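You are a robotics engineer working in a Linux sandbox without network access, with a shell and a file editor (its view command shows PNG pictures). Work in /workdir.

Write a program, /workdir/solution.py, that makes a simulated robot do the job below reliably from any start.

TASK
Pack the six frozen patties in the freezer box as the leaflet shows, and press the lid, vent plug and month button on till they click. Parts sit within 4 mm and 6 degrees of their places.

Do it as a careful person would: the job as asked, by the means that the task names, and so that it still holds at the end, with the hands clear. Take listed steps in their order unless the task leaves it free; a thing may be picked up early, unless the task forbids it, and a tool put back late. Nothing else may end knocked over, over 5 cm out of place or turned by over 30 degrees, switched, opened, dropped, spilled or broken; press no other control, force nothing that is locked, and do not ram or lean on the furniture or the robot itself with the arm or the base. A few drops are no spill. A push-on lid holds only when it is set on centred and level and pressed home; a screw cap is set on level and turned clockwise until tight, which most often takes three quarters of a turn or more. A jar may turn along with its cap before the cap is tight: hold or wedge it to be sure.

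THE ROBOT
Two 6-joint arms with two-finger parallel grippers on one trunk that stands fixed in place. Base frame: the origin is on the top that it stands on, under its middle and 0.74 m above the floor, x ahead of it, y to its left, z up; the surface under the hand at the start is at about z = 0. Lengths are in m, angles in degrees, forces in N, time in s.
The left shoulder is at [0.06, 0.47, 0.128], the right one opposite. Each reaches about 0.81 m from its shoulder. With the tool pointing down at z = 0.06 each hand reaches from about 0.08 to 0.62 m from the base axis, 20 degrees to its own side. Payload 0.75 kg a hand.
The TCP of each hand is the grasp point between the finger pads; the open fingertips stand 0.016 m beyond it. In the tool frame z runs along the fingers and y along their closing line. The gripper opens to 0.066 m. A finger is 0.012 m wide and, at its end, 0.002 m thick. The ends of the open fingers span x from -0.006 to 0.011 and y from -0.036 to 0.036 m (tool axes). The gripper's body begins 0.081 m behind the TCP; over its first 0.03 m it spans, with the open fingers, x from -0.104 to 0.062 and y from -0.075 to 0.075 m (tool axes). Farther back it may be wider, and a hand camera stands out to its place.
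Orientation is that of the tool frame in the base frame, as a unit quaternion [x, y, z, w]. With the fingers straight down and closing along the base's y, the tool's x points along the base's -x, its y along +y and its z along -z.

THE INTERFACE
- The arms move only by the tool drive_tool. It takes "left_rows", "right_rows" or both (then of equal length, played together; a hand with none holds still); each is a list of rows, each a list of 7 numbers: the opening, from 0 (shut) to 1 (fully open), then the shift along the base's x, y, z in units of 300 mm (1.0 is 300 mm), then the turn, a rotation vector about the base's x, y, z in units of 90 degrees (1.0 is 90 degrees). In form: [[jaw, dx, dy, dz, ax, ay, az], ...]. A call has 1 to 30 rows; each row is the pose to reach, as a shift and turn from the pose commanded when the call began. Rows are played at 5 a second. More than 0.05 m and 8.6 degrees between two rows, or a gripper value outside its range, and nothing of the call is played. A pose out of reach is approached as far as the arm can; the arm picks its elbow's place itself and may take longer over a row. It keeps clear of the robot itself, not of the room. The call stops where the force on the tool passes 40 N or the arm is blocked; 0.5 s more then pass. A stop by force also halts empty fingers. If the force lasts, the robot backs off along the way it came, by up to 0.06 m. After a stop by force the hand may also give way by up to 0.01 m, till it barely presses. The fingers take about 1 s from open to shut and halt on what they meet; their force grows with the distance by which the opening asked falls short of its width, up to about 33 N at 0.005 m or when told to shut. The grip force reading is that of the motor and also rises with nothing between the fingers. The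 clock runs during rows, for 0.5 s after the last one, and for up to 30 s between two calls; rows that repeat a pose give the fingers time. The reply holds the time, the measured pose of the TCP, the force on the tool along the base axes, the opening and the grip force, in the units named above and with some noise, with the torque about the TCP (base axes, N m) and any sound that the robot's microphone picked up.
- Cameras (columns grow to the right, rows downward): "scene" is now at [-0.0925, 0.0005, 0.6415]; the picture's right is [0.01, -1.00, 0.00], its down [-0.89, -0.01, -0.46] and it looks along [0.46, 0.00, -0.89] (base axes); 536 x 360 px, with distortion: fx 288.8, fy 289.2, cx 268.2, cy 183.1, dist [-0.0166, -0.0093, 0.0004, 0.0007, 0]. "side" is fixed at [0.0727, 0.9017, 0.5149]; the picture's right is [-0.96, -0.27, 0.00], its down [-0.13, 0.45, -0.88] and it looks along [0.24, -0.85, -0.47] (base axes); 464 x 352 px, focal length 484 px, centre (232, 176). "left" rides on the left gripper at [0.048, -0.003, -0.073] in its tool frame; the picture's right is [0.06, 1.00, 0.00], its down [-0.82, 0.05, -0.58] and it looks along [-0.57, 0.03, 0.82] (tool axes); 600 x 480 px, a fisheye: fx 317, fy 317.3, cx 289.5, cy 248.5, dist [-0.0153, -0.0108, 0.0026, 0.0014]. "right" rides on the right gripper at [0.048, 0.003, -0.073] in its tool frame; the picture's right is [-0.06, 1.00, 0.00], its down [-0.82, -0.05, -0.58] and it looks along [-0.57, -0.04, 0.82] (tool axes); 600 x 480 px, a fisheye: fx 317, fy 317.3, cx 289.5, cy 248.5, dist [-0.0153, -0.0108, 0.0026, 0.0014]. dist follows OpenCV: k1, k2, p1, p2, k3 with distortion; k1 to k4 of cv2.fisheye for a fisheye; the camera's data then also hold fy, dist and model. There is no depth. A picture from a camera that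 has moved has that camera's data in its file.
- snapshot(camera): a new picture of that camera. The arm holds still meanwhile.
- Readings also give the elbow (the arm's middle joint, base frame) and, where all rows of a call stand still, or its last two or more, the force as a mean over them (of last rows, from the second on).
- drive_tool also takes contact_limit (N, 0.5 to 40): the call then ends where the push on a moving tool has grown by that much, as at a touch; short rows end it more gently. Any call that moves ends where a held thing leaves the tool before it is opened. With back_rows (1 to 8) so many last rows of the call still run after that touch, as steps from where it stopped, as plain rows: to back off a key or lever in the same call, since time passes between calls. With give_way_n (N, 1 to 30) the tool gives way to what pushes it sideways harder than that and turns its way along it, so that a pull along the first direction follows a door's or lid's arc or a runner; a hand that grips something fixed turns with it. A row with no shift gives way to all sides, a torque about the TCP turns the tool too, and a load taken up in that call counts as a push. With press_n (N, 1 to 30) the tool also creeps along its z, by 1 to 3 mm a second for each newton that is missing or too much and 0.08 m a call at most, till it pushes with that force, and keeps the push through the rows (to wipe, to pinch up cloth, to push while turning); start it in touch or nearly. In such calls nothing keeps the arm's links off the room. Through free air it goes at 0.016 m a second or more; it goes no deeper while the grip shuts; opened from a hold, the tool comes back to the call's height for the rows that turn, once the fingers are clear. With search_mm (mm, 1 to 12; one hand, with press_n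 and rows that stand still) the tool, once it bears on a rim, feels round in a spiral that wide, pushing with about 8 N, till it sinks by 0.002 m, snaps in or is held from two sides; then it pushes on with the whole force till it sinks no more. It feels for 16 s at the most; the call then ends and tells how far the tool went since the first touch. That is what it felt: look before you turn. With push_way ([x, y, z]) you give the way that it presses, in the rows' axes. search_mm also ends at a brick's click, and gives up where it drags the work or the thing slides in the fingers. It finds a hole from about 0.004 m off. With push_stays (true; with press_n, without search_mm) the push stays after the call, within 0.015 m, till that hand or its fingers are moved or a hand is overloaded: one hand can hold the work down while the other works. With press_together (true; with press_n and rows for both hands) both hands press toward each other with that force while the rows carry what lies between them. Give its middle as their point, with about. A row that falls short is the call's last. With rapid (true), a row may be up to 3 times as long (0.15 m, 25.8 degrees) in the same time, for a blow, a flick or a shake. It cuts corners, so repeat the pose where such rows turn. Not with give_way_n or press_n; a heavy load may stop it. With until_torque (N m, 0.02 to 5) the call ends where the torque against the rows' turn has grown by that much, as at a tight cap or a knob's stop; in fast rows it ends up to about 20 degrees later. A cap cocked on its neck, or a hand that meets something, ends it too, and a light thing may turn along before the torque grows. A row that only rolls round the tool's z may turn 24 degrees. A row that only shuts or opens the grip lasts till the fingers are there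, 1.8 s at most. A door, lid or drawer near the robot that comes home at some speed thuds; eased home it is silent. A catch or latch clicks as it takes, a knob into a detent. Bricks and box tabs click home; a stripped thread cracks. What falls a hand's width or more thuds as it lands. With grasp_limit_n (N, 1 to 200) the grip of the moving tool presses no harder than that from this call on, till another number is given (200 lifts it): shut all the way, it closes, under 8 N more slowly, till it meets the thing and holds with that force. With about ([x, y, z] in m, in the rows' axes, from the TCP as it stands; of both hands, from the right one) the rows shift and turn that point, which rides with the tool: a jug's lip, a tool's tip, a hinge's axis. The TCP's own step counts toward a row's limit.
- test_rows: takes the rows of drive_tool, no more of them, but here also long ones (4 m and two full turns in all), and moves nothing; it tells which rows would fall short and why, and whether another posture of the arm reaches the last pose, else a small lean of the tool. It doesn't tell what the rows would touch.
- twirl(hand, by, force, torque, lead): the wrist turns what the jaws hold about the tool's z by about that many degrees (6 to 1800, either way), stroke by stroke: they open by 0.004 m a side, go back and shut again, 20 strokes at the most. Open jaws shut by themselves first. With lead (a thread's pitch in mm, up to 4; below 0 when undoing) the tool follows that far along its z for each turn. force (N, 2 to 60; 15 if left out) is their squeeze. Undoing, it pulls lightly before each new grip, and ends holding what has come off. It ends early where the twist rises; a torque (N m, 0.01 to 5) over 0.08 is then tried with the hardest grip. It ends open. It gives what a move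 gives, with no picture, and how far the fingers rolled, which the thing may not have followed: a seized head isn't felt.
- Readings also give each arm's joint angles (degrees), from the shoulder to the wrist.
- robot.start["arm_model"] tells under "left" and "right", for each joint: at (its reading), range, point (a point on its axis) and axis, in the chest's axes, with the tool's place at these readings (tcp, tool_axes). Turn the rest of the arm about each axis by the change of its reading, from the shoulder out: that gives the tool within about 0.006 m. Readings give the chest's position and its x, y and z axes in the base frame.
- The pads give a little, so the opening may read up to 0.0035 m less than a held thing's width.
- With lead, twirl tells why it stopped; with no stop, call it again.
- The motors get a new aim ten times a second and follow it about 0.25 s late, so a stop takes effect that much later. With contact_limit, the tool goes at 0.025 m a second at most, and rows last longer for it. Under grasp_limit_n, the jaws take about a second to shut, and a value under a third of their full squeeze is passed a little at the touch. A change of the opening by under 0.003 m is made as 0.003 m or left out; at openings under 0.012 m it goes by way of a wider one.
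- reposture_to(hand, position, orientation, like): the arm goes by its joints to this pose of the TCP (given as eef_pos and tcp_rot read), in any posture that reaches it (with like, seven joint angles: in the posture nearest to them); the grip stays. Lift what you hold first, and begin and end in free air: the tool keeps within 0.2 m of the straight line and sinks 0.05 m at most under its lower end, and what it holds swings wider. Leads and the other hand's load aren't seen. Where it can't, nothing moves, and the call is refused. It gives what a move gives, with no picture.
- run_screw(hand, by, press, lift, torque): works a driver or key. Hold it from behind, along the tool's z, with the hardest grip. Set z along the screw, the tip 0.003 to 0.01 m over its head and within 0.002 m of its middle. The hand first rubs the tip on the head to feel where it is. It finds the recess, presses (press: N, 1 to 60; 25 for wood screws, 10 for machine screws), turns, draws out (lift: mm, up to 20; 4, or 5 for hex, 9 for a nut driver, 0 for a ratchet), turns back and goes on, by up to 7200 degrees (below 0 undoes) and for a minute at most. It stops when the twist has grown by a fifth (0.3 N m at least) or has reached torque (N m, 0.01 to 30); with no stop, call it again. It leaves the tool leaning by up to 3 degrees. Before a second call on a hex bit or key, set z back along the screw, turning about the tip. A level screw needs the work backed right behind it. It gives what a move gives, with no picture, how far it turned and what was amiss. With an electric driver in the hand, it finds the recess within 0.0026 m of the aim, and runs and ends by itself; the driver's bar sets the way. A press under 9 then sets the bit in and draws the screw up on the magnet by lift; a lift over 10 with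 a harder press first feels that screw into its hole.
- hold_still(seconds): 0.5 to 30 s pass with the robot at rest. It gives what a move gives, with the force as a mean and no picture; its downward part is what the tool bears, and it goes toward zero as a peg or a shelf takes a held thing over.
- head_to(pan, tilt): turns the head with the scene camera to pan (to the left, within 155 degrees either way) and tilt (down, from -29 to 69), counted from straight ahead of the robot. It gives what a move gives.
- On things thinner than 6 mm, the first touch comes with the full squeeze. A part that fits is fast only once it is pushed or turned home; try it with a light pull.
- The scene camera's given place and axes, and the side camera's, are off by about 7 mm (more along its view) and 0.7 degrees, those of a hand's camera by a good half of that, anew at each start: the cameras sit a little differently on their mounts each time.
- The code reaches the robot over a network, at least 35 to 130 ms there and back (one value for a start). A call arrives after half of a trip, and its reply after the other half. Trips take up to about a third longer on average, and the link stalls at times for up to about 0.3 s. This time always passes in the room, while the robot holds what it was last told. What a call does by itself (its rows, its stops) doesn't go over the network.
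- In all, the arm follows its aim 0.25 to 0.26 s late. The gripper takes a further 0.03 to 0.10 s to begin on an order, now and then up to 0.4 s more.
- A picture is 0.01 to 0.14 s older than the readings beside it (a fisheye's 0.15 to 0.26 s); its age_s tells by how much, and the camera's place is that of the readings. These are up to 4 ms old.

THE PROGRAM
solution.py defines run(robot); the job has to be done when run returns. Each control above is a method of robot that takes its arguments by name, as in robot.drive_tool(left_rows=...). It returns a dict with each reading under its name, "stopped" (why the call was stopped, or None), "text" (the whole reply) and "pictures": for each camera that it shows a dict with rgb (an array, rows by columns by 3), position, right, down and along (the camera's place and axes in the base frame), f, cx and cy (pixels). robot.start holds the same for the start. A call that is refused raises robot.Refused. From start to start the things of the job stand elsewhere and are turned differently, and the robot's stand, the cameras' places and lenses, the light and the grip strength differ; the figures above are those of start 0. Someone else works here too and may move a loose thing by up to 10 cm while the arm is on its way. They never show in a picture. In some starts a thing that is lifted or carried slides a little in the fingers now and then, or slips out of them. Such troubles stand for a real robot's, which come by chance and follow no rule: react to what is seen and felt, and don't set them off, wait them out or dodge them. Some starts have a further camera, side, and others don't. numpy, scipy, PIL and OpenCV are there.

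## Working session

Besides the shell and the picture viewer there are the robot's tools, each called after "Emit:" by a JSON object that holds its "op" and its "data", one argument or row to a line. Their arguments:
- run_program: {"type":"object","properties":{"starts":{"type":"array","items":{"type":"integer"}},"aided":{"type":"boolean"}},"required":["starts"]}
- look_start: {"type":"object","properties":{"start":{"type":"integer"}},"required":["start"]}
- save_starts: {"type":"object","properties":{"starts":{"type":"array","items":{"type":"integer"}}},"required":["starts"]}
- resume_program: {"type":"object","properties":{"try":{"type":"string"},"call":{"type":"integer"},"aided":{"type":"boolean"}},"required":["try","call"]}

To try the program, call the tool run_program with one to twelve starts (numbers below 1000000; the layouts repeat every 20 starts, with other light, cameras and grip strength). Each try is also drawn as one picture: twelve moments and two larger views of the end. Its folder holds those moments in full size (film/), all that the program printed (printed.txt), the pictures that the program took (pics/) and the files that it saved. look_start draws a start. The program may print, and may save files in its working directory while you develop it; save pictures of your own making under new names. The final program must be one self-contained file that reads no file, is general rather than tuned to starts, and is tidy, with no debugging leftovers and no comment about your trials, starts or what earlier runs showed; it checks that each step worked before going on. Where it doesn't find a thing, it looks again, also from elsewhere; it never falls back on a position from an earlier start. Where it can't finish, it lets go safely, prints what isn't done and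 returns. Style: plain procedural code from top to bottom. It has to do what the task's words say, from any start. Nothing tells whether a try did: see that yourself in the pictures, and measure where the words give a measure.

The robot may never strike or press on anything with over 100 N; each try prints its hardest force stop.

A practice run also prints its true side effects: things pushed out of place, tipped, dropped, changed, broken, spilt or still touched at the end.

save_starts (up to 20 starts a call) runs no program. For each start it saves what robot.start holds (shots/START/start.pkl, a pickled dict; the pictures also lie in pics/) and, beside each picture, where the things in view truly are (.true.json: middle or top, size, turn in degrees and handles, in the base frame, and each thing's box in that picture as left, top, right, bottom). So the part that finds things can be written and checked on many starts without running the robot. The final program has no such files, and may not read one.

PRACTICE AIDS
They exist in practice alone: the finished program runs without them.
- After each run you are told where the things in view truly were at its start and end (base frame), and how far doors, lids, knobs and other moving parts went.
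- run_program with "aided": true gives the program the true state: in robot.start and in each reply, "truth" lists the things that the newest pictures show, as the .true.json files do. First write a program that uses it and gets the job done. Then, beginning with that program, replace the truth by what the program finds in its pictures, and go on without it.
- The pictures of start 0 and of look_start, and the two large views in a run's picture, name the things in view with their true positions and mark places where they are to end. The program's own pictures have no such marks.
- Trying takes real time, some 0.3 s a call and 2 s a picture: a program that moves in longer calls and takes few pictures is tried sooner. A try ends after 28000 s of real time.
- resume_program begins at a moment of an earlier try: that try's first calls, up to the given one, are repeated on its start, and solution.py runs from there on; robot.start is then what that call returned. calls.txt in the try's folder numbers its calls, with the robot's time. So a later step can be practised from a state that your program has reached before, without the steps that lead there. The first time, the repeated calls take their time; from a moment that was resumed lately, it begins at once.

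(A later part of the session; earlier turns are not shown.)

```bash
cd /workdir && cat src/f_job.py
```

```text
# ---------------------------------------------------------------- the survey

ORDER = ["rack", "patty", "patty"] * 3 + ["lid", "plug", "button"]
SIGHT_HEIGHT = {"lid": 0.016, "rack": 0.008, "patty": 0.012, "plug": 0.009, "button": 0.009}
# the TCP's height over the thing's origin, where that origin lies along the tool's x, and the opening before the grip
GRIPS = {"rack": (0.026, -0.008, 0.022), "lid": (0.02, -0.008, 0.036), "patty": (0.024, PAD_X, FULL_OPENING),
         "plug": (0.0205, PAD_X, 0.038), "button": (0.0205, PAD_X, 0.05)}


def new_thing(kind, pose, height_spread):
    return {"kind": kind, "pose": pose, "rests at": pose[2, 3], "height spread": height_spread}


def hand_over(pose, yaw, height, x=PAD_X):
    """The tool pointing down at this height over the pose, whose origin then lies at the tool's x."""
    return frame(*pose[:2, 3], pose[2, 3] + height, yaw) @ FINGERS_DOWN @ frame(x=-x)


def nearest_arm(rig, pose):
    return max(rig["arms"], key=lambda arm: spare_reach(arm, pose))


def make_way(rig, arm):
    for other in rig["arms"]:
        if other is not arm:
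            park(rig, other)


def ease(rig, arm, pose):
    """How well the arm can hold the tool like this: by room round the hand, then by a wrist near its middle."""
    wrist = abs(unrolled(arm, pose)[3])
    return min(room(rig, arm, pose), 0.03) - 0.01 * wrist / 180 - (wrist > WRIST_RANGE)


def packed(rig, kind):
    return [thing for thing in rig["packed"] if thing["kind"] == kind]


def outer_part(rig):
    """What shows of the box from above: the lid once it is on."""
    return (packed(rig, "lid") or [rig["box"]])[0]


def carry_along(rig, thing):
    """The box and all in it follow one of its parts that has been located anew."""
    rig["box"]["pose"] = thing["pose"] @ inv(thing["seat"])
    for part in rig["packed"]:
        part["pose"] = rig["box"]["pose"] @ part["seat"]


def look_at_box(rig, arm, span):
    """Locates the box from above, with the fingers across its long axis, as they bring racks and lid."""
    outer = outer_part(rig)
    make_way(rig, arm)
    arm["jaw"] = FULL_OPENING
    view = max((hand_over(outer["pose"], yaw_of(outer["pose"]) + turn, 0.075) for turn in (90, -90)),
               key=lambda pose: ease(rig, arm, pose))
    parts = unrolled(arm, view)
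    parts[1] += min(spare_reach(arm, view) - 0.015, 0)
    travel(rig, arm, rolled(arm, parts))
    look_at(rig, arm, outer, span, packed(rig, "plug"))
    carry_along(rig, outer)
    rig["last arm"] = arm


def survey(rig, wanted):
    """Finds the box and the loose parts with the head's camera, from one side after another till the wanted kind shows."""
    box, outer = rig["box"], outer_part(rig)
    for pan, outward in ((4, 0), (22, 30), (-18, -20)):
        for arm in rig["arms"]:
            park(rig, arm, outward)
        rig["robot"].head_to(pan=pan, tilt=60)
        pic = rig["robot"].snapshot(camera="scene")["pictures"]["scene"]
        rig["leaflet"] = sight_leaflet(pic)
        reach = np.min([norm(GRID[..., :2] - arm["points"][0, :2], axis=-1) for arm in rig["arms"]], axis=0)
        allowed = (GRID[..., 0] < rig["leaflet"][0]) | (abs(GRID[..., 1] - rig["leaflet"][1]) > LEAFLET_HALF_WIDTH + 0.03)
        allowed &= (reach > 0.08) & (reach < 0.66) & (GRID[..., 0] > -0.07)
        near = abs(GRID[..., 1]) < 0.35 if box["pose"] is None else outside("box", box["pose"], GRID) < 0.07
        if outer is box:
            places = sight_box(pic, allowed & near, bool(rig["packed"]))
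        else:
            places = sightings(pic, "lid", outer["rests at"], near)
        for place in places:
            known = outer["pose"]
            turn = 0 if known is None or abs(wrapped(yaw_of(place) - yaw_of(known))) < 90 else 180
            outer["pose"] = place @ frame(yaw=turn)
            try:
                look_at_box(rig, nearest_arm(rig, place), 0.045)
                break
            except Trouble:
                outer["pose"] = known
        else:
            continue
        # The hand has seen the box more exactly; the head's picture is shifted to agree with it.
        error = (outer["pose"] - place)[:3, 3] * [1, 1, 0]
        pic["position"] = np.array(pic["position"]) + error
        rig["leaflet"] = rig["leaflet"] + error[:2]
        back = inv(box["pose"])
        behind_box = blocked(block(0, 0, LID_X, LID_Y, -BOX_HEIGHT, 0.01, 0.004), mapped(back, pic["position"]),
                             mapped(back, GRID.reshape(-1, 3))).reshape(allowed.shape)
        rig["bare"] = (likeness(tints_at(pic, 0.006), "wood") > 0.4) | behind_box
        rig["loose"] = []
        for kind, height in SIGHT_HEIGHT.items():
            for pose in sightings(pic, kind, height, allowed & ~behind_box)[:ORDER.count(kind) - len(packed(rig, kind))]:
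                rig["loose"].append(new_thing(kind, at_height(pose, 0.002 + LID_DEPTH * (kind == "lid")), 0.002))
                allowed &= outside(kind, pose, GRID) > 0
        if any(thing["kind"] == wanted for thing in rig["loose"]):
            return
    raise Trouble("the box or a loose %s is nowhere to be seen" % wanted)


# ---------------------------------------------------------------- bringing the box within reach of both hands


def box_ease(rig, pose):
    """How much reach and room both hands have to spare over the two ends of a box that stands like this."""
    ends = [hand_over(pose @ frame(x=x), yaw_of(pose) + 90, 0.06) for x in PEG_X.values()]
    return min(min(spare_reach(arm, end), norm(end[:2, 3]) - 0.115) for arm in rig["arms"] for end in ends)


def box_spot(rig):
    """A bare spot on the table where both hands reach the box well."""
    taken = ~rig["bare"]
    for thing in rig["loose"]:
        taken |= outside(thing["kind"], thing["pose"], GRID) < 0.012
    taken = GRID[cv2.morphologyEx(taken.astype(np.uint8), cv2.MORPH_OPEN, np.ones((3, 3))) > 0]
    taken = taken[(abs(taken[:, 0] - 0.22) < 0.2) & (abs(taken[:, 1]) < 0.2)]
    spots = [frame(x, y, BOX_HEIGHT) for x in np.arange(0.19, 0.26, 0.01) for y in np.arange(-0.07, 0.071, 0.005)]
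    margins = [(box_ease(rig, spot), np.min(outside("box", spot, taken), initial=0.04)) for spot in spots]
    return spots[np.argmax([min(pair) + 0.1 * sum(pair) for pair in margins])]


def box_holds(rig):
    """The ways to take the box, as tool poses in its frame: by the middle of a wall, or by the lid's handle."""
    if packed(rig, "lid"):
        return [hand_over(frame(z=LID_PLATE), yaw, GRIPS["lid"][0]) for yaw in (90, -90)]
    x, y = BOX_X - BOX_WALL / 2, BOX_Y - BOX_WALL / 2
    walls = [(frame(y=y), 0), (frame(y=-y), 0), (frame(x=x), 90), (frame(x=-x), 90)]
    return [hand_over(wall, yaw + flip, -0.002) for wall, yaw in walls for flip in (0, 180)]


def bring_box(rig):
    box, outer = rig["box"], outer_part(rig)
    goal = box_spot(rig)
    goal = goal @ frame(yaw=180 * (abs(wrapped(yaw_of(box["pose"]))) > 90))
    turn = wrapped(yaw_of(goal) - yaw_of(box["pose"]))

    def merit(choice):
        arm, hold = choice
        ends = [shifted(pose @ hold, 0.04 * UP) for pose in (box["pose"], goal)]
        start, end = (unrolled(arm, pose) for pose in ends)
        long_way_round = abs(end[0] + end[3] - start[0] - start[3] - turn) > 90
        return (min(ease(rig, arm, pose) + min(spare_reach(arm, pose) - 0.03, 0) for pose in ends)
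                - 0.1 * abs(hold[0, 3]) - long_way_round)

    arm, hold = max(((arm, hold) for arm in rig["arms"] for hold in box_holds(rig)), key=merit)
    make_way(rig, arm)
    arm["jaw"] = 0.02 if outer is box else GRIPS["lid"][2]
    for height, span in ((0.075, 0.03), (0.045, 0.01)):
        travel(rig, arm, shifted(box["pose"] @ hold, height * UP), BOX_HEIGHT + height)
        look_at(rig, arm, outer, span, packed(rig, "plug"))
        carry_along(rig, outer)
    settle(rig, arm, shifted(box["pose"] @ hold, 0.025 * UP), 0.001)
    grasp(rig, arm, outer, box["pose"] @ hold)
    rise(rig, arm, tool_pose(arm)[2, 3] + 0.035, 0.015)
    down = goal @ outer["seat"] @ inv(arm["grip"])
    move(rig, arm, shifted(down, 0.035 * UP), 0.02)
    if lower(rig, arm, shifted(down, -0.001 * UP), 0.008) > 0.007:
        raise Trouble("something lies under the box")
    release(rig, arm)
    outer["pose"] = at_height(outer["pose"], outer["rests at"])
    look_at_box(rig, arm, 0.02)


# ---------------------------------------------------------------- picking up


def grasp(rig, arm, thing, pose):
    """Goes down round the thing, shuts the fingers and checks by their opening that they hold it."""
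    if lower(rig, arm, pose, 0.009) > 0.004:
        raise Trouble("something is in the fingers' way at the %s" % thing["kind"])
    set_jaw(rig, arm, 0.0)
    if abs(arm["opening"] - GRIP_WIDTH[thing["kind"]]) > 0.0015 + 0.03 * GRIP_WIDTH[thing["kind"]]:
        raise Trouble("the fingers missed the %s" % thing["kind"])
    arm["held"], arm["linked"], arm["taken at"] = thing, None, tool_pose(arm)
    arm["grip"] = inv(shifted(pose, (tool_pose(arm) - pose)[:3, 3] * abs(UP))) @ thing["pose"]


def release(rig, arm, gap_each_side=0.006):
    let_go(arm)
    set_jaw(rig, arm, min(arm["opening"] + 2 * gap_each_side, FULL_OPENING))
    rise(rig, arm, max(0.105, tool_pose(arm)[2, 3] + 0.03), 0.02)


def clutter(rig, arm, pic, thing, pose):
    """How much stands where the open fingers would come down: the box, or edges in the picture, such as a tray's rim."""
    half = GRIPS[thing["kind"]][2] / 2
    flanks = mapped(pose, [[x, side * y, -0.035] for x in (-0.028, 0.028) for y in (half, half + 0.025) for side in (1, -1)])
    cost = max(0.01 - outside("lid", rig["box"]["pose"], flanks).min(), 0) * 10 * (thing["rests at"] < 0.02)
    if pic is not None:
        tips = mapped(pose, [[x, side * y, 0.018] for x in np.linspace(-0.008, 0.014, 12)
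                             for y in np.linspace(half - 0.002, half + 0.009, 6) for side in (1, -1)])
        tips = mapped(inv(tool_pose(arm) @ arm["mount"]), tips)
        uv = project(pic, tips[~hidden(covers_for(arm, [thing]), tips)])[None]
        if uv.size:
            shade = np.log(smooth(pic, 1.5) + 15)
            slope = np.hypot(*(sample(shade, uv + step) - sample(shade, uv - step) for step in 2.0 * np.eye(2))).max(-1)
            cost += 0.3 * np.maximum(slope - 0.12, 0).mean()
    return cost


def grip_turn(rig, arm, thing, pic=None):
    """The hand's turn for taking this thing; for handled parts it is counted from the part's own."""
    height, x, _ = GRIPS[thing["kind"]]

    def merit(turn):
        pose = hand_over(thing["pose"], yaw_of(thing["pose"]) + turn, height, x)
        return ease(rig, arm, pose) - (clutter(rig, arm, pic, thing, pose) if thing["kind"] in RADIUS else 0)

    return max(range(0, 360, 10) if thing["kind"] in RADIUS else (90, 270), key=merit)


def pick(rig, arm, thing, others=()):
    height, x, opening = GRIPS[thing["kind"]]

    def over(extra):
        return hand_over(thing["pose"], yaw_of(thing["pose"]) + turn, height + extra, x)

    make_way(rig, arm)
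    arm["jaw"] = FULL_OPENING
    turn = grip_turn(rig, arm, thing)
    travel(rig, arm, at_height(over(0), TRAVEL_HEIGHT))
    turn = grip_turn(rig, arm, thing, look_at(rig, arm, thing, 0.045, others))
    arm["jaw"] = opening
    travel(rig, arm, over(0.04))
    look_at(rig, arm, thing, 0.012, others)
    settle(rig, arm, over(0.02), 0.001)
    grasp(rig, arm, thing, over(0))
    rise(rig, arm, tool_pose(arm)[2, 3] + 0.04, 0.02)
    measure_grip(arm, take_picture(rig, arm))


# ---------------------------------------------------------------- setting in place


def next_seat(rig, kind):
    """The part that takes the next thing of this kind, and the thing's place on it."""
    count = len(packed(rig, kind))
    if kind == "rack":
        return rig["box"], frame(z=BOX_FLOOR + count * RACK_HEIGHT - BOX_HEIGHT)
    if kind == "patty":
        return packed(rig, "rack")[-1], frame(x=RING_X * (-1) ** count, z=RACK_PLATE)
    if kind == "lid":
        return rig["box"], frame(z=LID_PLATE)
    return packed(rig, "lid")[0], frame(x=PEG_X[kind])


def lying_on(rig, holder):
    return [] if holder is rig["box"] else [part for part in rig["packed"] if part["holder"] is holder]


def seat_turn(rig, arm, kind, place):
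    """The hand's turn against the place: patties are held across the box, all else along it."""
    return max((0, 180) if kind == "patty" else (90, 270),
               key=lambda turn: ease(rig, arm, hand_over(place, yaw_of(place) + turn, 0.02)))


def holding_at(arm, place, turn):
    """The tool's pose that brings the held thing to the place."""
    if arm["held"]["kind"] in RADIUS:
        tool = frame(yaw=yaw_of(place) + turn) @ FINGERS_DOWN
        return shifted(tool, place[:3, 3] - (tool @ arm["grip"])[:3, 3])
    return min((place @ frame(yaw=flip) @ inv(arm["grip"]) for flip in (0, 180)),
               key=lambda tool: abs(wrapped(yaw_of(tool) - yaw_of(place) - turn)))


def set_down(rig, arm, holder, seat):
    """Lines the held thing up over its seat by sight and lowers it there."""
    kind = arm["held"]["kind"]
    turn = seat_turn(rig, arm, kind, holder["pose"] @ seat)
    # The height at which the thing just clears the rim or the peg. Racks and lid are looked past, from a little ahead.
    clear = BOX_HEIGHT + {"lid": LID_DEPTH, "plug": 0.014, "button": 0.014}.get(kind, 0)
    views = ((0, 0.035), (0, 0.015)) if kind in RADIUS else ((-0.02, 0.045), (-0.016, 0.018))

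    def over(z):
        return holding_at(arm, at_height(holder["pose"] @ seat, z), turn)

    for _ in range(3):
        for (ahead, height), span in zip(views, (0.02, 0.006)):
            travel(rig, arm, over(clear + height) @ frame(x=ahead), over(clear + height)[2, 3])
            look_at(rig, arm, holder, span, lying_on(rig, holder))
        settle(rig, arm, over(clear + 0.008), 0.001)
        measure_grip(arm, take_picture(rig, arm))
        settle(rig, arm, over(clear + 0.003))
        goal = over((holder["pose"] @ seat)[2, 3] + (0.001 if kind in PEG_X or kind == "lid" else -0.001))
        # Deeper down, the box is too narrow for the fingers to open round a patty; it sinks the last bit by itself.
        goal = at_height(goal, max(goal[2, 3], 0.0405)) if kind == "patty" else goal
        entry = over(clear - 0.006)
        if lower(rig, arm, entry, 0.005) < 0.003 and lower(rig, arm, goal, 0.011) < 0.004:
            return
        rise(rig, arm, over(clear + 0.02)[2, 3], 0.015)
    raise Trouble("the %s does not go down to its seat" % kind)


def check_seat(rig, arm, thing, holder, seat):
    """Looks at the thing and its holder together; gives how far it lies off its seat, in the base's axes."""
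    arm["jaw"] = FULL_OPENING
    place = holder["pose"] @ seat
    travel(rig, arm, at_height(hand_over(place, yaw_of(tool_pose(arm)), 0), TRAVEL_HEIGHT))
    thing.update(new_thing(thing["kind"], at_height(thing["pose"], place[2, 3]), 0.001 if thing["kind"] in PEG_X else 0.003))
    pic = look_at(rig, arm, holder, 0.012, lying_on(rig, holder) + [thing] * (thing["kind"] in RADIUS)) if thing["kind"] != "lid" else take_picture(rig, arm)
    if not locate(arm, pic, thing, 0.012, lying_on(rig, holder)):
        raise Trouble("the %s is not at its seat" % thing["kind"])
    return (thing["pose"] - holder["pose"] @ seat)[:3, 3]


def press_home(rig, arm, thing, place):
    """Presses on the middle of a part with the shut fingertips until it clicks."""
    top = HEIGHT.get(thing["kind"], LID_HANDLE) + 0.016
    arm["jaw"] = 0.0
    yaw = yaw_of(tool_pose(arm))
    settle(rig, arm, hand_over(place, yaw, top + 0.011))
    clicks = rig["clicks"]
    lower(rig, arm, hand_over(place, yaw, top + 0.003), 0.004)
    if rig["clicks"] == clicks:
        press(rig, arm, place[2, 3] + top - 0.008)
    rise(rig, arm, TRAVEL_HEIGHT, 0.02)
    return rig["clicks"] > clicks


def pack(rig, thing):
    """Takes one loose part to its place and makes sure that it sits there."""
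    kind = thing["kind"]
    arm = nearest_arm(rig, thing["pose"])
    holder, seat = next_seat(rig, kind)
    if holder is rig["box"] or arm is not rig["last arm"]:
        look_at_box(rig, arm, 0.045)
    pick(rig, arm, thing)
    clicks = rig["clicks"]
    set_down(rig, arm, holder, seat)
    if kind == "lid" and rig["clicks"] == clicks:
        press(rig, arm, tool_pose(arm)[2, 3] - 0.008)
    release(rig, arm, 0.0018 if kind == "patty" else 0.006)
    off = check_seat(rig, arm, thing, holder, seat)
    print("off", kind, np.round(off * 1e3, 1))
    if kind in PEG_X and rig["clicks"] == clicks:
        press_home(rig, arm, thing, holder["pose"] @ seat)
        print("off", kind, np.round(check_seat(rig, arm, thing, holder, seat) * 1e3, 1))
    if kind in ("lid", "plug", "button") and rig["clicks"] == clicks:
        print("NO CLICK", kind)
    flip = 180 * (abs(wrapped(yaw_of(thing["pose"]) - yaw_of(holder["pose"]))) > 90)
    thing.update({"holder": holder, "seat": holder["seat"] @ seat @ frame(yaw=flip), "height spread": 0.001})
    rig["packed"].append(thing)
    if holder is not rig["box"]:
        carry_along(rig, holder)


def put_back(rig, arm):
    """Sets a held thing down where it was taken, and leaves the hand open and high."""
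    if arm["held"]:
        travel(rig, arm, shifted(arm["taken at"], 0.03 * UP), TRAVEL_HEIGHT if arm["held"] is not outer_part(rig) else 0.11)
        lower(rig, arm, arm["taken at"], 0.008)
        release(rig, arm)
    if arm["jaw"] == 0:
        set_jaw(rig, arm, min(arm["opening"] + 0.004, FULL_OPENING))
    rise(rig, arm, TRAVEL_HEIGHT, 0.02)


def run(robot):
    rig = {"robot": robot, "arms": [new_arm(robot.start, name) for name in ("right", "left")], "clicks": 0,
           "box": {"kind": "box", "pose": None, "rests at": BOX_HEIGHT, "height spread": 0.0005, "seat": np.eye(4)},
           "leaflet": np.array([1.0, 0.0]), "loose": [], "packed": [], "last arm": None}
    install(rig)
    try:
        for arm in rig["arms"]:
            make_way(rig, arm)
            calibrate_camera(rig, arm)
        for kind in ORDER:
            for attempt in range(4):
                try:
                    if attempt or not any(thing["kind"] == kind for thing in rig["loose"]):
                        for arm in rig["arms"]:
                            put_back(rig, arm)
                        survey(rig, kind)
                    if box_ease(rig, rig["box"]["pose"]) < 0.008 or abs(wrapped(yaw_of(rig["box"]["pose"]), 180)) > 20:
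                        bring_box(rig)
                    thing = max((thing for thing in rig["loose"] if thing["kind"] == kind),
                                key=lambda thing: (thing["pose"][1, 3] > rig["leaflet"][1], -thing["pose"][0, 3]))
                    rig["loose"] = [other for other in rig["loose"] if other is not thing]
                    pack(rig, thing)
                    break
                except Trouble as trouble:
                    print("TROUBLE", trouble)
            else:
                print("GAVE UP")
                break
        for arm in rig["arms"]:
            put_back(rig, arm)
            park(rig, arm)
    finally:
        dump()
```

```bash
cd /workdir && cat src/e_look.py && cat dev/hooks.py && cat dev/b.sh
```

```text
# ---------------------------------------------------------------- looking with a hand's camera

LOOK_NOISE = np.diag(np.r_[[0.0003] * 3, np.radians([0.15] * 3)] ** 2)
STATE_DRIFT = np.diag(np.r_[np.radians([0.05] * 6), np.zeros(11)] ** 2)
GRIP_SPREAD = np.r_[0.003, 0.0007, 0.003, np.radians([1.0, 4.0, 1.5])]
ROUND_GRIP_SPREAD = np.r_[0.003, 0.0005, 0.002, np.radians([0.3, 1.5, 0.3])]


def take_picture(rig, arm):
    return rig["robot"].snapshot(camera=arm["name"])["pictures"][arm["name"]]


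def fit_fingers(pic, stated, opening):
    """Finds the black fingers in their own camera's picture."""
    model = finger_model(opening)
    edges = model["edges"][::3]
    normal = edge_geometry(pic, stated, edges)[1]
    shifts = np.stack(np.meshgrid(np.arange(-14, 15), np.arange(-12, 13), np.arange(-20, 21, 2)), -1).reshape(-1, 1, 3) / 1000
    uv = project(pic, mapped(stated, edges[:, :3] + shifts))
    light = np.log(smooth(pic, 2.0).mean(2) + 10)
    score = np.clip(sample(light, uv + 4 * normal) - sample(light, uv - 4 * normal), 0, 1).mean(1)
    pose = stated @ frame(*shifts[score.argmax(), 0])
    return fit_edges(pic, pose, model, [], pose, np.diag([0.004 ** 2] * 3 + [0.001 ** 2] * 3))


def calibrate_camera(rig, arm):
    """Measures where the camera sits on the gripper, against one background after another."""
    best = None
    side = np.sign(arm["points"][0, 1])
    for x, y, yaw in ((0.2, 0.14, -70), (0.22, 0.12, -120), (0.25, 0.15, -30), (0.2, 0.25, -100)):
        travel(rig, arm, frame(x, side * y, 0.17, side * yaw) @ FINGERS_DOWN)
        fit = fit_fingers(take_picture(rig, arm), inv(arm["stated mount"]), arm["opening"])
        if fit and (best is None or fit["share"] > best["share"]):
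            best = fit
        if best and best["share"] > 0.9:
            break
    if best is None or best["share"] < 0.5:
        raise Trouble("the %s camera does not show its fingers" % arm["name"])
    arm["mount"] = inv(best["pose"])


def covers_for(arm, others=()):
    """What may stand between this hand's camera and a thing: the gripper, its load and the other things."""
    tool = inv(arm["mount"])
    covers = [(tool, gripper_solids(arm["opening"]))]
    if arm["held"]:
        covers.append((tool @ arm["grip"], COVERS[arm["held"]["kind"]]))
    return covers + [(tool @ inv(tool_pose(arm)) @ other["pose"], COVERS[other["kind"]]) for other in others]


def pose_in(state):
    return frame(*state[13:16], np.degrees(state[16]))


def in_camera(arm, state):
    return inv(tool_pose(arm, state) @ arm["mount"]) @ pose_in(state)


def refine(arm, pic, model, covers, state, cov):
    """Fits the model, and corrects the thing's place and the arm's errors together."""
    expected = in_camera(arm, state)
    rate = np.array([untwist(inv(expected) @ in_camera(arm, state + step)) for step in 1e-4 * np.eye(17)]).T / 1e-4
    spread = rate @ cov @ rate.T + LOOK_NOISE
    fit = fit_edges(pic, expected, model, covers, expected, spread)
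    if fit:
        gain = cov @ rate.T @ inv(spread)
        fit["state"] = state + gain @ untwist(inv(expected) @ fit["pose"])
        fit["cov"] = cov - gain @ (spread - inv(inv(spread) + fit["info"])) @ gain.T
    return fit


def locate(arm, pic, thing, span, others=()):
    """Looks for a level thing within span of its last place, and updates that place if it is there."""
    kind = thing["kind"]
    model, covers = MODELS[kind], covers_for(arm, others)
    turn = 0 if kind in RADIUS else min(10, 400 * span)
    flips = (0, 180) if kind == "lid" and span > 0.02 else (0,)
    # As long as the wrist's errors are unknown, the search begins from several guesses at them.
    bends = np.radians([0, -2.5, 2.5, -5, 5]) if arm["cov"][3, 3] > np.radians(1.5) ** 2 else [0.0]
    fits = []
    for flip, pitch, roll in product(flips, bends, bends[:3]):
        state, cov = arm["state"].copy(), arm["cov"].copy()
        state[3:5] += pitch, 1.3 * roll
        camera = tool_pose(arm, state) @ arm["mount"]
        found = camera @ search_edges(pic, inv(camera) @ thing["pose"] @ frame(yaw=flip), model, covers, span, turn)
        state[13:] = *found[:2, 3], thing["rests at"], np.radians(yaw_of(found))
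        cov[13:], cov[:, 13:] = 0, 0
        cov[13:, 13:] = np.diag([0.01, 0.01, thing["height spread"], 0.05]) ** 2
        fits.append(refine(arm, pic, model, covers, state, cov))
    fit = max(filter(None, fits), key=lambda fit: fit["share"], default=None)
    if arm["linked"] is thing:
        again = refine(arm, pic, model, covers, arm["state"], arm["cov"])
        if again and (not fit or again["share"] > fit["share"] - 0.04):
            fit = again
    if not fit or fit["share"] < LEAST_SHARE[kind]:
        return None
    arm["state"], arm["cov"], arm["linked"] = fit["state"], fit["cov"] + STATE_DRIFT, thing
    thing["pose"] = pose_in(fit["state"])
    return fit


def look_at(rig, arm, thing, span, others=()):
    """Locates the thing from where the hand is, else from a little higher and farther back; gives the picture."""
    for step in (None, frame(x=0.015, z=-0.015)):
        if step is not None:
            move(rig, arm, tool_pose(arm) @ step)
        pic = take_picture(rig, arm)
        if arm["held"]:
            measure_grip(arm, pic)
        if locate(arm, pic, thing, span, others):
            return pic
    raise Trouble("the %s is not where it was" % thing["kind"])


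def measure_grip(arm, pic):
    """Updates how the held thing sits in the fingers; if it has slid or swung, it is sought farther off."""
    kind, tool = arm["held"]["kind"], inv(arm["mount"])
    covers = [(tool, gripper_solids(arm["opening"]))]
    back = inv(arm["grip"])
    lever = np.cross(back[:3, 3], back[:3, :3], axisb=0, axisc=0)
    to_thing = np.block([[back[:3, :3], lever], [np.zeros((3, 3)), back[:3, :3]]])
    cov = to_thing @ np.diag((ROUND_GRIP_SPREAD if kind in RADIUS else GRIP_SPREAD) ** 2) @ to_thing.T
    pinch = frame(x=PAD_X, z=0.01)
    slides = [pinch @ twist([x, 0, z, 0, np.radians(pitch), 0]) @ inv(pinch)
              for x in (0, -0.006, 0.006) for z in (0, 0.005) for pitch in (0, -9, 9)]
    fits = []
    for slide in slides:
        expected = tool @ slide @ arm["grip"]
        fits += filter(None, [fit_edges(pic, expected, MODELS[kind], covers, expected, cov)])
        if len(fits) == 1 and fits[0]["share"] > LEAST_SHARE[kind] + 0.1:
            break
    fit = max(fits, key=lambda fit: fit["share"] + 0.05 * (fit is fits[0]), default=None)
    if not fit or fit["share"] < LEAST_SHARE[kind]:
        raise Trouble("the %s does not sit right in the fingers" % kind)
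    arm["grip"] = arm["mount"] @ fit["pose"]
    return fit
# ---- practice only
import pickle, time, traceback
LOG={'drive':[],'fits':[],'pics':[]}
TRUE={'freezer box':'box','patty rack':'rack','frozen patty':'patty','freezer box lid':'lid','vent plug':'plug','month button':'button'}
NOW=[0,0]
def install(rig):
    g=globals(); rb=rig['robot']
    def keep(pic):
        for i,p in enumerate(LOG['pics']):
            if p['rgb'] is pic['rgb']: return i
        LOG['pics'].append({k:v for k,v in pic.items() if isinstance(k,str)}); return len(LOG['pics'])-1
    class P:
        start=rb.start; Refused=rb.Refused; last=None
        def __getattr__(s,n):
            def call(**k):
                r=getattr(rb,n)(**k); s.last=r; NOW[0]=r.get('time_s',NOW[0]); NOW[1]+=1
                if n=='snapshot':
                    p=list(r['pictures'].values())[0]; p['truth']=r.get('truth'); p['call']=NOW[1]
                    if k['camera']=='scene': print('  [%d] scene'%keep(p))
                if r.get('stopped'): print('STOPPED',NOW,r['stopped'])
                for line in r['text'].split('\n'):
                    if 'heard' in line.lower(): print('SOUND',NOW,line)
                return r
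            return call
    rig['robot']=proxy=P()
    s0=g['send']
    def send(rig,arm,commands,still=1,**o):
        j0,p0=arm['joints'].copy(),arm['play'].copy(); h=arm['name']; goal=arm.pop('goal',None)
        try: s0(rig,arm,commands,still,**o)
        finally:
            r=proxy.last
            if h+'_ft_force' in r: LOG['drive'].append(dict(h=h,j0=j0,p0=p0,jg=goal,cmd=commands[-1] if commands else j0+p0,j1=arm['joints'].copy(),n=len(commands),F=np.r_[arm['force'],r[h+'_moment']],held=arm['held'] and arm['held']['kind'],t=r['time_s'],op=arm['opening'],call=NOW[1],T=tool_pose(arm),by=[f.name for f in traceback.extract_stack()[-6:-1]]))
    g['send']=send
    d0=g['drive']
    def drive(rig,arm,path):
        j=arm['joints']
        for T in path[::4]+path[-1:]: j=joints_for(arm,T,j)
        arm['goal']=j; d0(rig,arm,path)
    g['drive']=drive
    t0=g['take_picture']
    def take_picture(rig,arm):
        pic=t0(rig,arm); pic['h']=arm['name']; pic['opening']=arm['opening']; pic['cam']=tool_pose(arm)@arm['mount']; pic['mount']=arm['mount']; keep(pic); return pic
    g['take_picture']=take_picture
    l0=g['locate']
    def locate(arm,pic,thing,span,others=(),**k):
        before=pickle.dumps((arm,thing,span,others,k)); old=thing['pose']
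        f=l0(arm,pic,thing,span,others,**k); i=keep(pic)
        LOG['fits'].append(dict(pic=i,what=thing['kind'],fit=f,before=before,cam=tool_pose(arm)@arm['mount'],pose=thing['pose']))
        msg=''
        if f:
            msg='%.2f n%d at %s %.1f moved %s'%(f['share'],f['count'],np.round(thing['pose'][:3,3]*1e3,1),yaw_of(thing['pose']),np.round(gap(thing['pose'],old)[[0,1,2,5]]*[1e3,1e3,1e3,57.3],1))
        c=[t for t in pic.get('truth') or [] if TRUE.get(t['name'])==thing['kind']]
        if c:
            tr=min(c,key=lambda t:norm(np.r_[t['centre'][:2],t['foot_top_z'][0]]-thing['pose'][:3,3])); msg+=' true %s z%s y%s t%s'%(tr['centre'][:2],tr['foot_top_z'][0],tr['yaw'],tr.get('tilt'))
        print('  [%d] %s %s%s'%(i,thing['kind'],'' if f else 'NOT FOUND',msg))
        return f
    g['locate']=locate
    m0=g['measure_grip']
    def measure_grip(arm,pic):
        before=pickle.dumps(arm); old=arm['grip']; f=None; k=arm['held']['kind']
        try: f=m0(arm,pic)
        finally:
            i=keep(pic); LOG['fits'].append(dict(pic=i,what='held '+k,fit=f,before=before,grip=arm['grip']))
            print('  [%d] held %s'%(i,k),'NOT FOUND' if not f else '%.2f n%d at %s change %s'%(f['share'],f['count'],np.round(arm['grip'][:3,3]*1e3,1),np.round(gap(arm['grip'],old)*([1e3]*3+[57.3]*3),1)))
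        return f
    g['measure_grip']=measure_grip
    f0=g['fit_fingers']
    def fit_fingers(pic,*a):
        f=f0(pic,*a); LOG['fits'].append(dict(pic=keep(pic),what='fingers',fit=f)); print('  fingers',f and '%.2f'%f['share']); return f
    g['fit_fingers']=fit_fingers
    def trace(name,show):
        f0=g[name]
        def f(rig,*a,**k):
            if name in ('pack','survey','bring_box'): print('=====',name,NOW,show(rig,*a) if name=='pack' else '')
            r=f0(rig,*a,**k)
            if name!='pack': print('   >',name,show(rig,*a),'' if r is None else r if isinstance(r,bool) else np.round(r,4))
            return r
        g[name]=f
    miss=lambda arm,T:np.round(gap(T,tool_pose(arm))*([1e3]*3+[57.3]*3),1)
    trace('pack',lambda rig,t,*a:(t['kind'],np.round(t['pose'][:2,3],3).tolist()))
    trace('survey',lambda rig,*a:'leaflet %s '%np.round(rig['leaflet'],3)+' '.join('%s%s'%(t['kind'],np.round(t['pose'][:2,3]*1e3).astype(int)) for t in rig['loose']))
    trace('bring_box',lambda rig:'ease %.3f'%box_ease(rig,rig['box']['pose']))
    trace('lower',lambda rig,arm,T,*a:'z %.4f miss %s F %s'%(T[2,3],miss(arm,T),arm['force']))
    trace('grasp',lambda rig,arm,*a:'%s yaw %.0f wrist %.0f room %.3f opening %.4f'%(arm['name'],yaw_of(tool_pose(arm)),unrolled(arm,tool_pose(arm))[3],room(rig,arm,tool_pose(arm)),arm['opening']))
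    trace('press',lambda rig,arm,*a:' '.join('%.0f'%d['F'][2] for d in LOG['drive'][-18:] if 'press' in d['by']))
    trace('release',lambda rig,arm,*a:'opening %.4f'%[d for d in LOG['drive'] if 'set_jaw' in d['by']][-1]['op'])
    LOG['rig']=rig
def dump():
    rig=LOG.pop('rig'); LOG['arms']={a['name']:a for a in rig['arms']}
    for p in LOG['pics']: p['rgb']=cv2.imencode('.png',p['rgb'])[1]
    pickle.dump(LOG,open('log.pkl','wb'))
    print('END',NOW)
np.set_printoptions(suppress=True,linewidth=170)
cd /workdir; for f in src/[a-f]_*.py dev/hooks.py "$@"; do cat $f; echo; echo; done > solution.py; python3 -m py_compile solution.py
```

```bash
cd /workdir && cat src/a_geom.py src/c_find.py
```

```text
from itertools import product

import cv2
import numpy as np
from numpy.linalg import inv, norm
from scipy.spatial import ConvexHull
from scipy.spatial.transform import Rotation

# ---------------------------------------------------------------- poses

UP = np.array([0.0, 0.0, 1.0])
FINGERS_DOWN = np.diag([-1.0, 1.0, -1.0, 1.0])


def twist(d):
    """The pose with shift d[:3] and rotation vector d[3:]."""
    pose = np.eye(4)
    pose[:3, :3] = cv2.Rodrigues(np.array(d[3:6], float))[0]
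    pose[:3, 3] = d[:3]
    return pose


def untwist(pose):
    return np.r_[pose[:3, 3], Rotation.from_matrix(pose[:3, :3]).as_rotvec()]


def frame(x=0.0, y=0.0, z=0.0, yaw=0.0):
    return twist([x, y, z, 0.0, 0.0, np.radians(yaw)])


def from_axes(axes, position):
    return twist(np.r_[position, Rotation.from_matrix(np.array(axes).T).as_rotvec()])


def gap(goal, pose):
    """Shift and turn, in base axes, that take pose to goal."""
    turn = Rotation.from_matrix(goal[:3, :3] @ pose[:3, :3].T).as_rotvec()
    return np.r_[goal[:3, 3] - pose[:3, 3], turn]


def shifted(pose, d):
    """The pose shifted by d[:3] and turned by d[3:], both in base axes."""
    out = pose.copy()
    out[:3, 3] += d[:3]
    if len(d) > 3:
        out[:3, :3] = Rotation.from_rotvec(d[3:]).as_matrix() @ pose[:3, :3]
    return out


def at_height(pose, z):
    return shifted(pose, [0, 0, z - pose[2, 3]])


def mapped(pose, points):
    return np.asarray(points) @ pose[:3, :3].T + pose[:3, 3]


def yaw_of(pose):
    """Turn about the vertical in degrees; holds for things and for the tool pointing down."""
    return np.degrees(np.arctan2(-pose[0, 1], pose[1, 1]))


def tilt_of(pose):
    return np.degrees(np.arccos(min(1.0, abs(pose[2, 2]))))


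def levelled(pose):
    return frame(*pose[:3, 3], yaw_of(pose))


def wrapped(angle, period=360.0):
    return (angle + period / 2) % period - period / 2


def apart(a, b):
    """Level distance between two poses."""
    return norm(a[:2, 3] - b[:2, 3])


# ---------------------------------------------------------------- cameras


def camera_pose(pic):
    return from_axes([pic["right"], pic["down"], pic["along"]], pic["position"])


def project(pic, points):
    """Pixels of points given in the camera's frame."""
    x, y, z = points[..., 0], points[..., 1], points[..., 2]
    k = pic.get("dist", np.zeros(5))
    if pic.get("model") == "fisheye":
        r = np.hypot(x, y) + 1e-12
        t = np.minimum(np.arctan2(r, z), 1.5)
        t2 = t * t
        scale = t * (1 + t2 * (k[0] + t2 * (k[1] + t2 * (k[2] + t2 * k[3])))) / r
        a, b = x * scale, y * scale
    else:
        a, b = x / np.maximum(z, 1e-3), y / np.maximum(z, 1e-3)
        r2 = np.minimum(a * a + b * b, 2.5)
        scale = 1 + r2 * (k[0] + r2 * (k[1] + r2 * k[4]))
        a, b = (a * scale + 2 * k[2] * a * b + k[3] * (r2 + 2 * a * a),
                b * scale + k[2] * (r2 + 2 * b * b) + 2 * k[3] * a * b)
    return np.stack([pic["f"] * a + pic["cx"], pic.get("fy", pic["f"]) * b + pic["cy"]], -1)


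def in_picture(pic, uv, margin=4):
    rows, cols = pic["rgb"].shape[:2]
    ok = (uv[..., 0] > margin) & (uv[..., 0] < cols - 1 - margin)
    ok &= (uv[..., 1] > margin) & (uv[..., 1] < rows - 1 - margin)
    if pic.get("model") == "fisheye":
        ok &= np.hypot(uv[..., 0] - pic["cx"], uv[..., 1] - pic["cy"]) < pic["f"]
    return ok


def sample(image, uv):
    """The image's values at a two-dimensional array of pixels."""
    uv = uv.astype(np.float32)
    return cv2.remap(image, uv[..., 0], uv[..., 1], cv2.INTER_LINEAR, borderMode=cv2.BORDER_REPLICATE)


def smooth(pic, sigma=0.7):
    key = ("smooth", sigma)
    if key not in pic:
        pic[key] = cv2.GaussianBlur(pic["rgb"].astype(np.float32), (0, 0), sigma)
    return pic[key]


# ---------------------------------------------------------------- solids that hide what lies behind them


def solid(points, grow=0.0):
    """The planes that bound the convex hull of the points."""
    planes = np.unique(np.round(ConvexHull(points).equations, 7), axis=0)
    planes[:, 3] -= grow
    return planes


def block(cx, cy, hx, hy, z0, z1, grow=0.0):
    return solid([[cx + a * hx, cy + b * hy, z] for a in (1, -1) for b in (1, -1) for z in (z0, z1)], grow)


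def drum(cx, cy, radius, z0, z1, grow=0.0):
    turn = np.arange(16) * np.pi / 8
    return solid([[cx + radius * np.cos(a), cy + radius * np.sin(a), z] for a in turn for z in (z0, z1)], grow)


def blocked(planes, eye, points, reach=1.0):
    """Whether the line from the eye, up to reach times the way to each point, meets the solid."""
    start = planes[:, :3] @ eye + planes[:, 3]
    rate = (points - eye) @ planes[:, :3].T
    t = -start / np.where(abs(rate) < 1e-12, 1e-12, rate)
    return np.maximum(np.where(rate < 0, t, 0).max(1), 0) < np.minimum(np.where(rate >= 0, t, 99).min(1), reach)


def hidden(covers, points):
    """Which points (camera frame) lie behind one of the covers, each a pose and its solids."""
    out = np.zeros(len(points), bool)
    for pose, solids in covers:
        back = inv(pose)
        local = mapped(back, points)
        for planes in solids:
            out |= blocked(planes, back[:3, 3], local)
    return out


def gripper_solids(opening):
    blade = [[0.008, 0, 0.016], [-0.0023, 0, 0.016], [0.008, 0.002, 0.016], [-0.0023, 0.002, 0.016],
             [-0.0207, 0.005, -0.035], [-0.0207, 0.02, -0.035], [0.0136, 0.0163, -0.015], [0.0136, 0, -0.015],
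             [0.016, 0, -0.035], [0.016, 0.02, -0.035]]
    root = [[x, y, z] for y in (0.003, 0.023) for x, z in
            [(0.016, -0.026), (0.027, -0.036), (0.029, -0.046), (0.024, -0.085), (-0.028, -0.085), (-0.028, -0.048),
             (-0.0207, -0.035)]]
    solids = [solid((np.array(part) + [0, opening / 2, 0]) * [1, side, 1], 0.0013)
              for part in (blade, root) for side in (1, -1)]
    return solids + [block(-0.041, 0, 0.069, 0.09, -0.12, -0.079)]


# ---------------------------------------------------------------- finding things by colour in the head's picture

CELL = 0.0025
GRID = np.stack(np.meshgrid(np.arange(-0.1, 0.68, CELL), np.arange(-0.72, 0.72, CELL), [0.0], indexing="ij"), -1)[:, :, 0]
# Lowest and highest blueness, pinkness and lightness against the table's wood, and how soft these bounds are.
TINTS = {"wood": ([-0.2, -0.09, -0.7], [0.17, 0.05, 0.45], 0.02),
         "box": ([0.04, -0.04, -0.45], [0.17, 0.06, 0.35], 0.02),
         "rack": ([0.14, -0.04, -0.25], [0.4, 0.11, 1.2], 0.03),
         "patty": ([-0.18, 0.05, -0.35], [0.12, 0.24, 0.8], 0.02),
         "lid": ([0.45, -0.4, -1.1], [1.4, 0.05, 0.3], 0.08),
         "plug": ([-1.1, 0.3, -2.4], [-0.15, 1.1, -0.05], 0.07),
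         "button": ([-1.6, -1.5, -0.6], [-0.4, -0.35, 0.8], 0.1)}
LEAST_SCORE = {"rack": 0.6, "lid": 0.5, "patty": 0.55, "plug": 0.6, "button": 0.4}
LEAFLET_HALF_WIDTH = 0.21
HALF_SIZE = {"box": (BOX_X, BOX_Y), "rack": (RACK_X, RACK_Y), "lid": (LID_X, LID_Y)}


def tints_at(pic, height):
    """The picture laid flat at this height, as blueness, pinkness and lightness against the table's wood."""
    uv = project(pic, mapped(inv(camera_pose(pic)), GRID + height * UP))
    red, green, blue = np.log(sample(smooth(pic), uv) + 6).transpose(2, 0, 1)
    tints, shown = np.dstack([(blue - red) / 2, (blue + red) / 2 - green, green]), in_picture(pic, uv, 0)
    wood = shown & (abs(GRID[..., 0] - 0.22) < 0.2) & (abs(GRID[..., 1]) < 0.2)
    return np.where(shown[..., None], tints - np.median(tints[wood], axis=0), 0)


def likeness(tints, kind):
    low, high, soft = TINTS[kind]
    inside = np.minimum(tints - low, high - tints) / (soft * np.array([1, 1, 4]))
    return np.clip(0.5 + 0.5 * inside.min(-1), 0, 1).astype(np.float32)


def outside(kind, pose, points):
    """How far points lie outside the footprint of a thing; below zero inside."""
    local = mapped(inv(levelled(pose)), points)[..., :2]
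    if kind in RADIUS:
        return norm(local, axis=-1) - RADIUS[kind]
    beyond = abs(local) - HALF_SIZE[kind]
    return norm(np.maximum(beyond, 0), axis=-1) + np.minimum(beyond.max(-1), 0)


def band_mean(image, kind, yaw, inner, outer):
    """At each place, the image's mean over a band round the outline of a thing that stands there."""
    steps = np.arange(-48, 49) * CELL
    depth = outside(kind, frame(yaw=yaw), np.stack(np.meshgrid(steps, steps, [0.0], indexing="ij"), -1)[:, :, 0])
    band = ((depth >= inner) & (depth < outer)).astype(np.float32)
    return cv2.filter2D(image, -1, band / band.sum())


def sightings(pic, kind, height, allowed):
    """The places where the thing's colour fills its outline and ends there, the best first."""
    tints = tints_at(pic, height)
    own = likeness(tints, kind)
    foreign = np.max([likeness(tints, other) for other in (kind, "rack", "lid", "patty")], axis=0)
    yaws, rim = ([0.0], 0.02) if kind in RADIUS else (np.arange(-90.0, 90.0, 6.0), 0.013)
    scores = np.array([band_mean(own, kind, yaw, -0.025, -0.002) * (1 - band_mean(foreign, kind, yaw, 0.005, rim))
                       for yaw in yaws])
    score, found = scores.max(0) * allowed, []
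    while len(found) < 8:
        peak = np.unravel_index(cv2.GaussianBlur(score, (0, 0), 1.5).argmax(), score.shape)
        if score[peak] < LEAST_SCORE[kind]:
            break
        found.append(frame(*GRID[peak][:2], height, yaws[scores[:, peak[0], peak[1]].argmax()]))
        score = score * (outside(kind, found[-1], GRID) > 0.02)
    return found


def sight_box(pic, allowed, filled):
    """Fits the box's outline round the likeliest patches of clear plastic and filling; the best fit comes first."""
    tints = tints_at(pic, BOX_HEIGHT / 2)
    own = np.max([likeness(tints, kind) for kind in (("box", "rack", "patty") if filled else ("box",))], axis=0)
    score = (cv2.GaussianBlur(own, (0, 0), 0.035 / CELL) - 0.8 * cv2.GaussianBlur(own, (0, 0), 0.09 / CELL)) * allowed
    camera, found = camera_pose(pic), []
    for _ in range(2):
        peak = np.unravel_index(score.argmax(), score.shape)
        pose = search_edges(pic, inv(camera) @ frame(*GRID[peak][:2], BOX_HEIGHT), MODELS["box"], [], 0.04, 90)
        fit = fit_edges(pic, pose, MODELS["box"], [], pose, np.diag([0.008, 0.008, 0.004, 0.01, 0.01, 0.1]) ** 2)
        if fit and fit["share"] > 0.25:
            found.append((fit["share"] * score[peak], at_height(levelled(camera @ fit["pose"]), BOX_HEIGHT)))
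        score = score * (norm(GRID - GRID[peak], axis=-1) > 0.1)
    return [pose for _, pose in sorted(found, key=lambda entry: -entry[0])]


def sight_leaflet(pic):
    """The middle of the leaflet's foot: where the wide stretch of printed paper at the back begins."""
    tints = tints_at(pic, 0.0)
    paper = np.maximum(likeness(tints, "rack"), likeness(tints, "lid"))
    stripes = cv2.blur(paper, (int(2 * LEAFLET_HALF_WIDTH / CELL), 1)) * (abs(GRID[..., 1]) < 0.25)
    behind = np.cumsum(stripes[::-1] - 0.4, axis=0)[::-1]
    return GRID[np.unravel_index(behind.argmax(), behind.shape)][:2]
```

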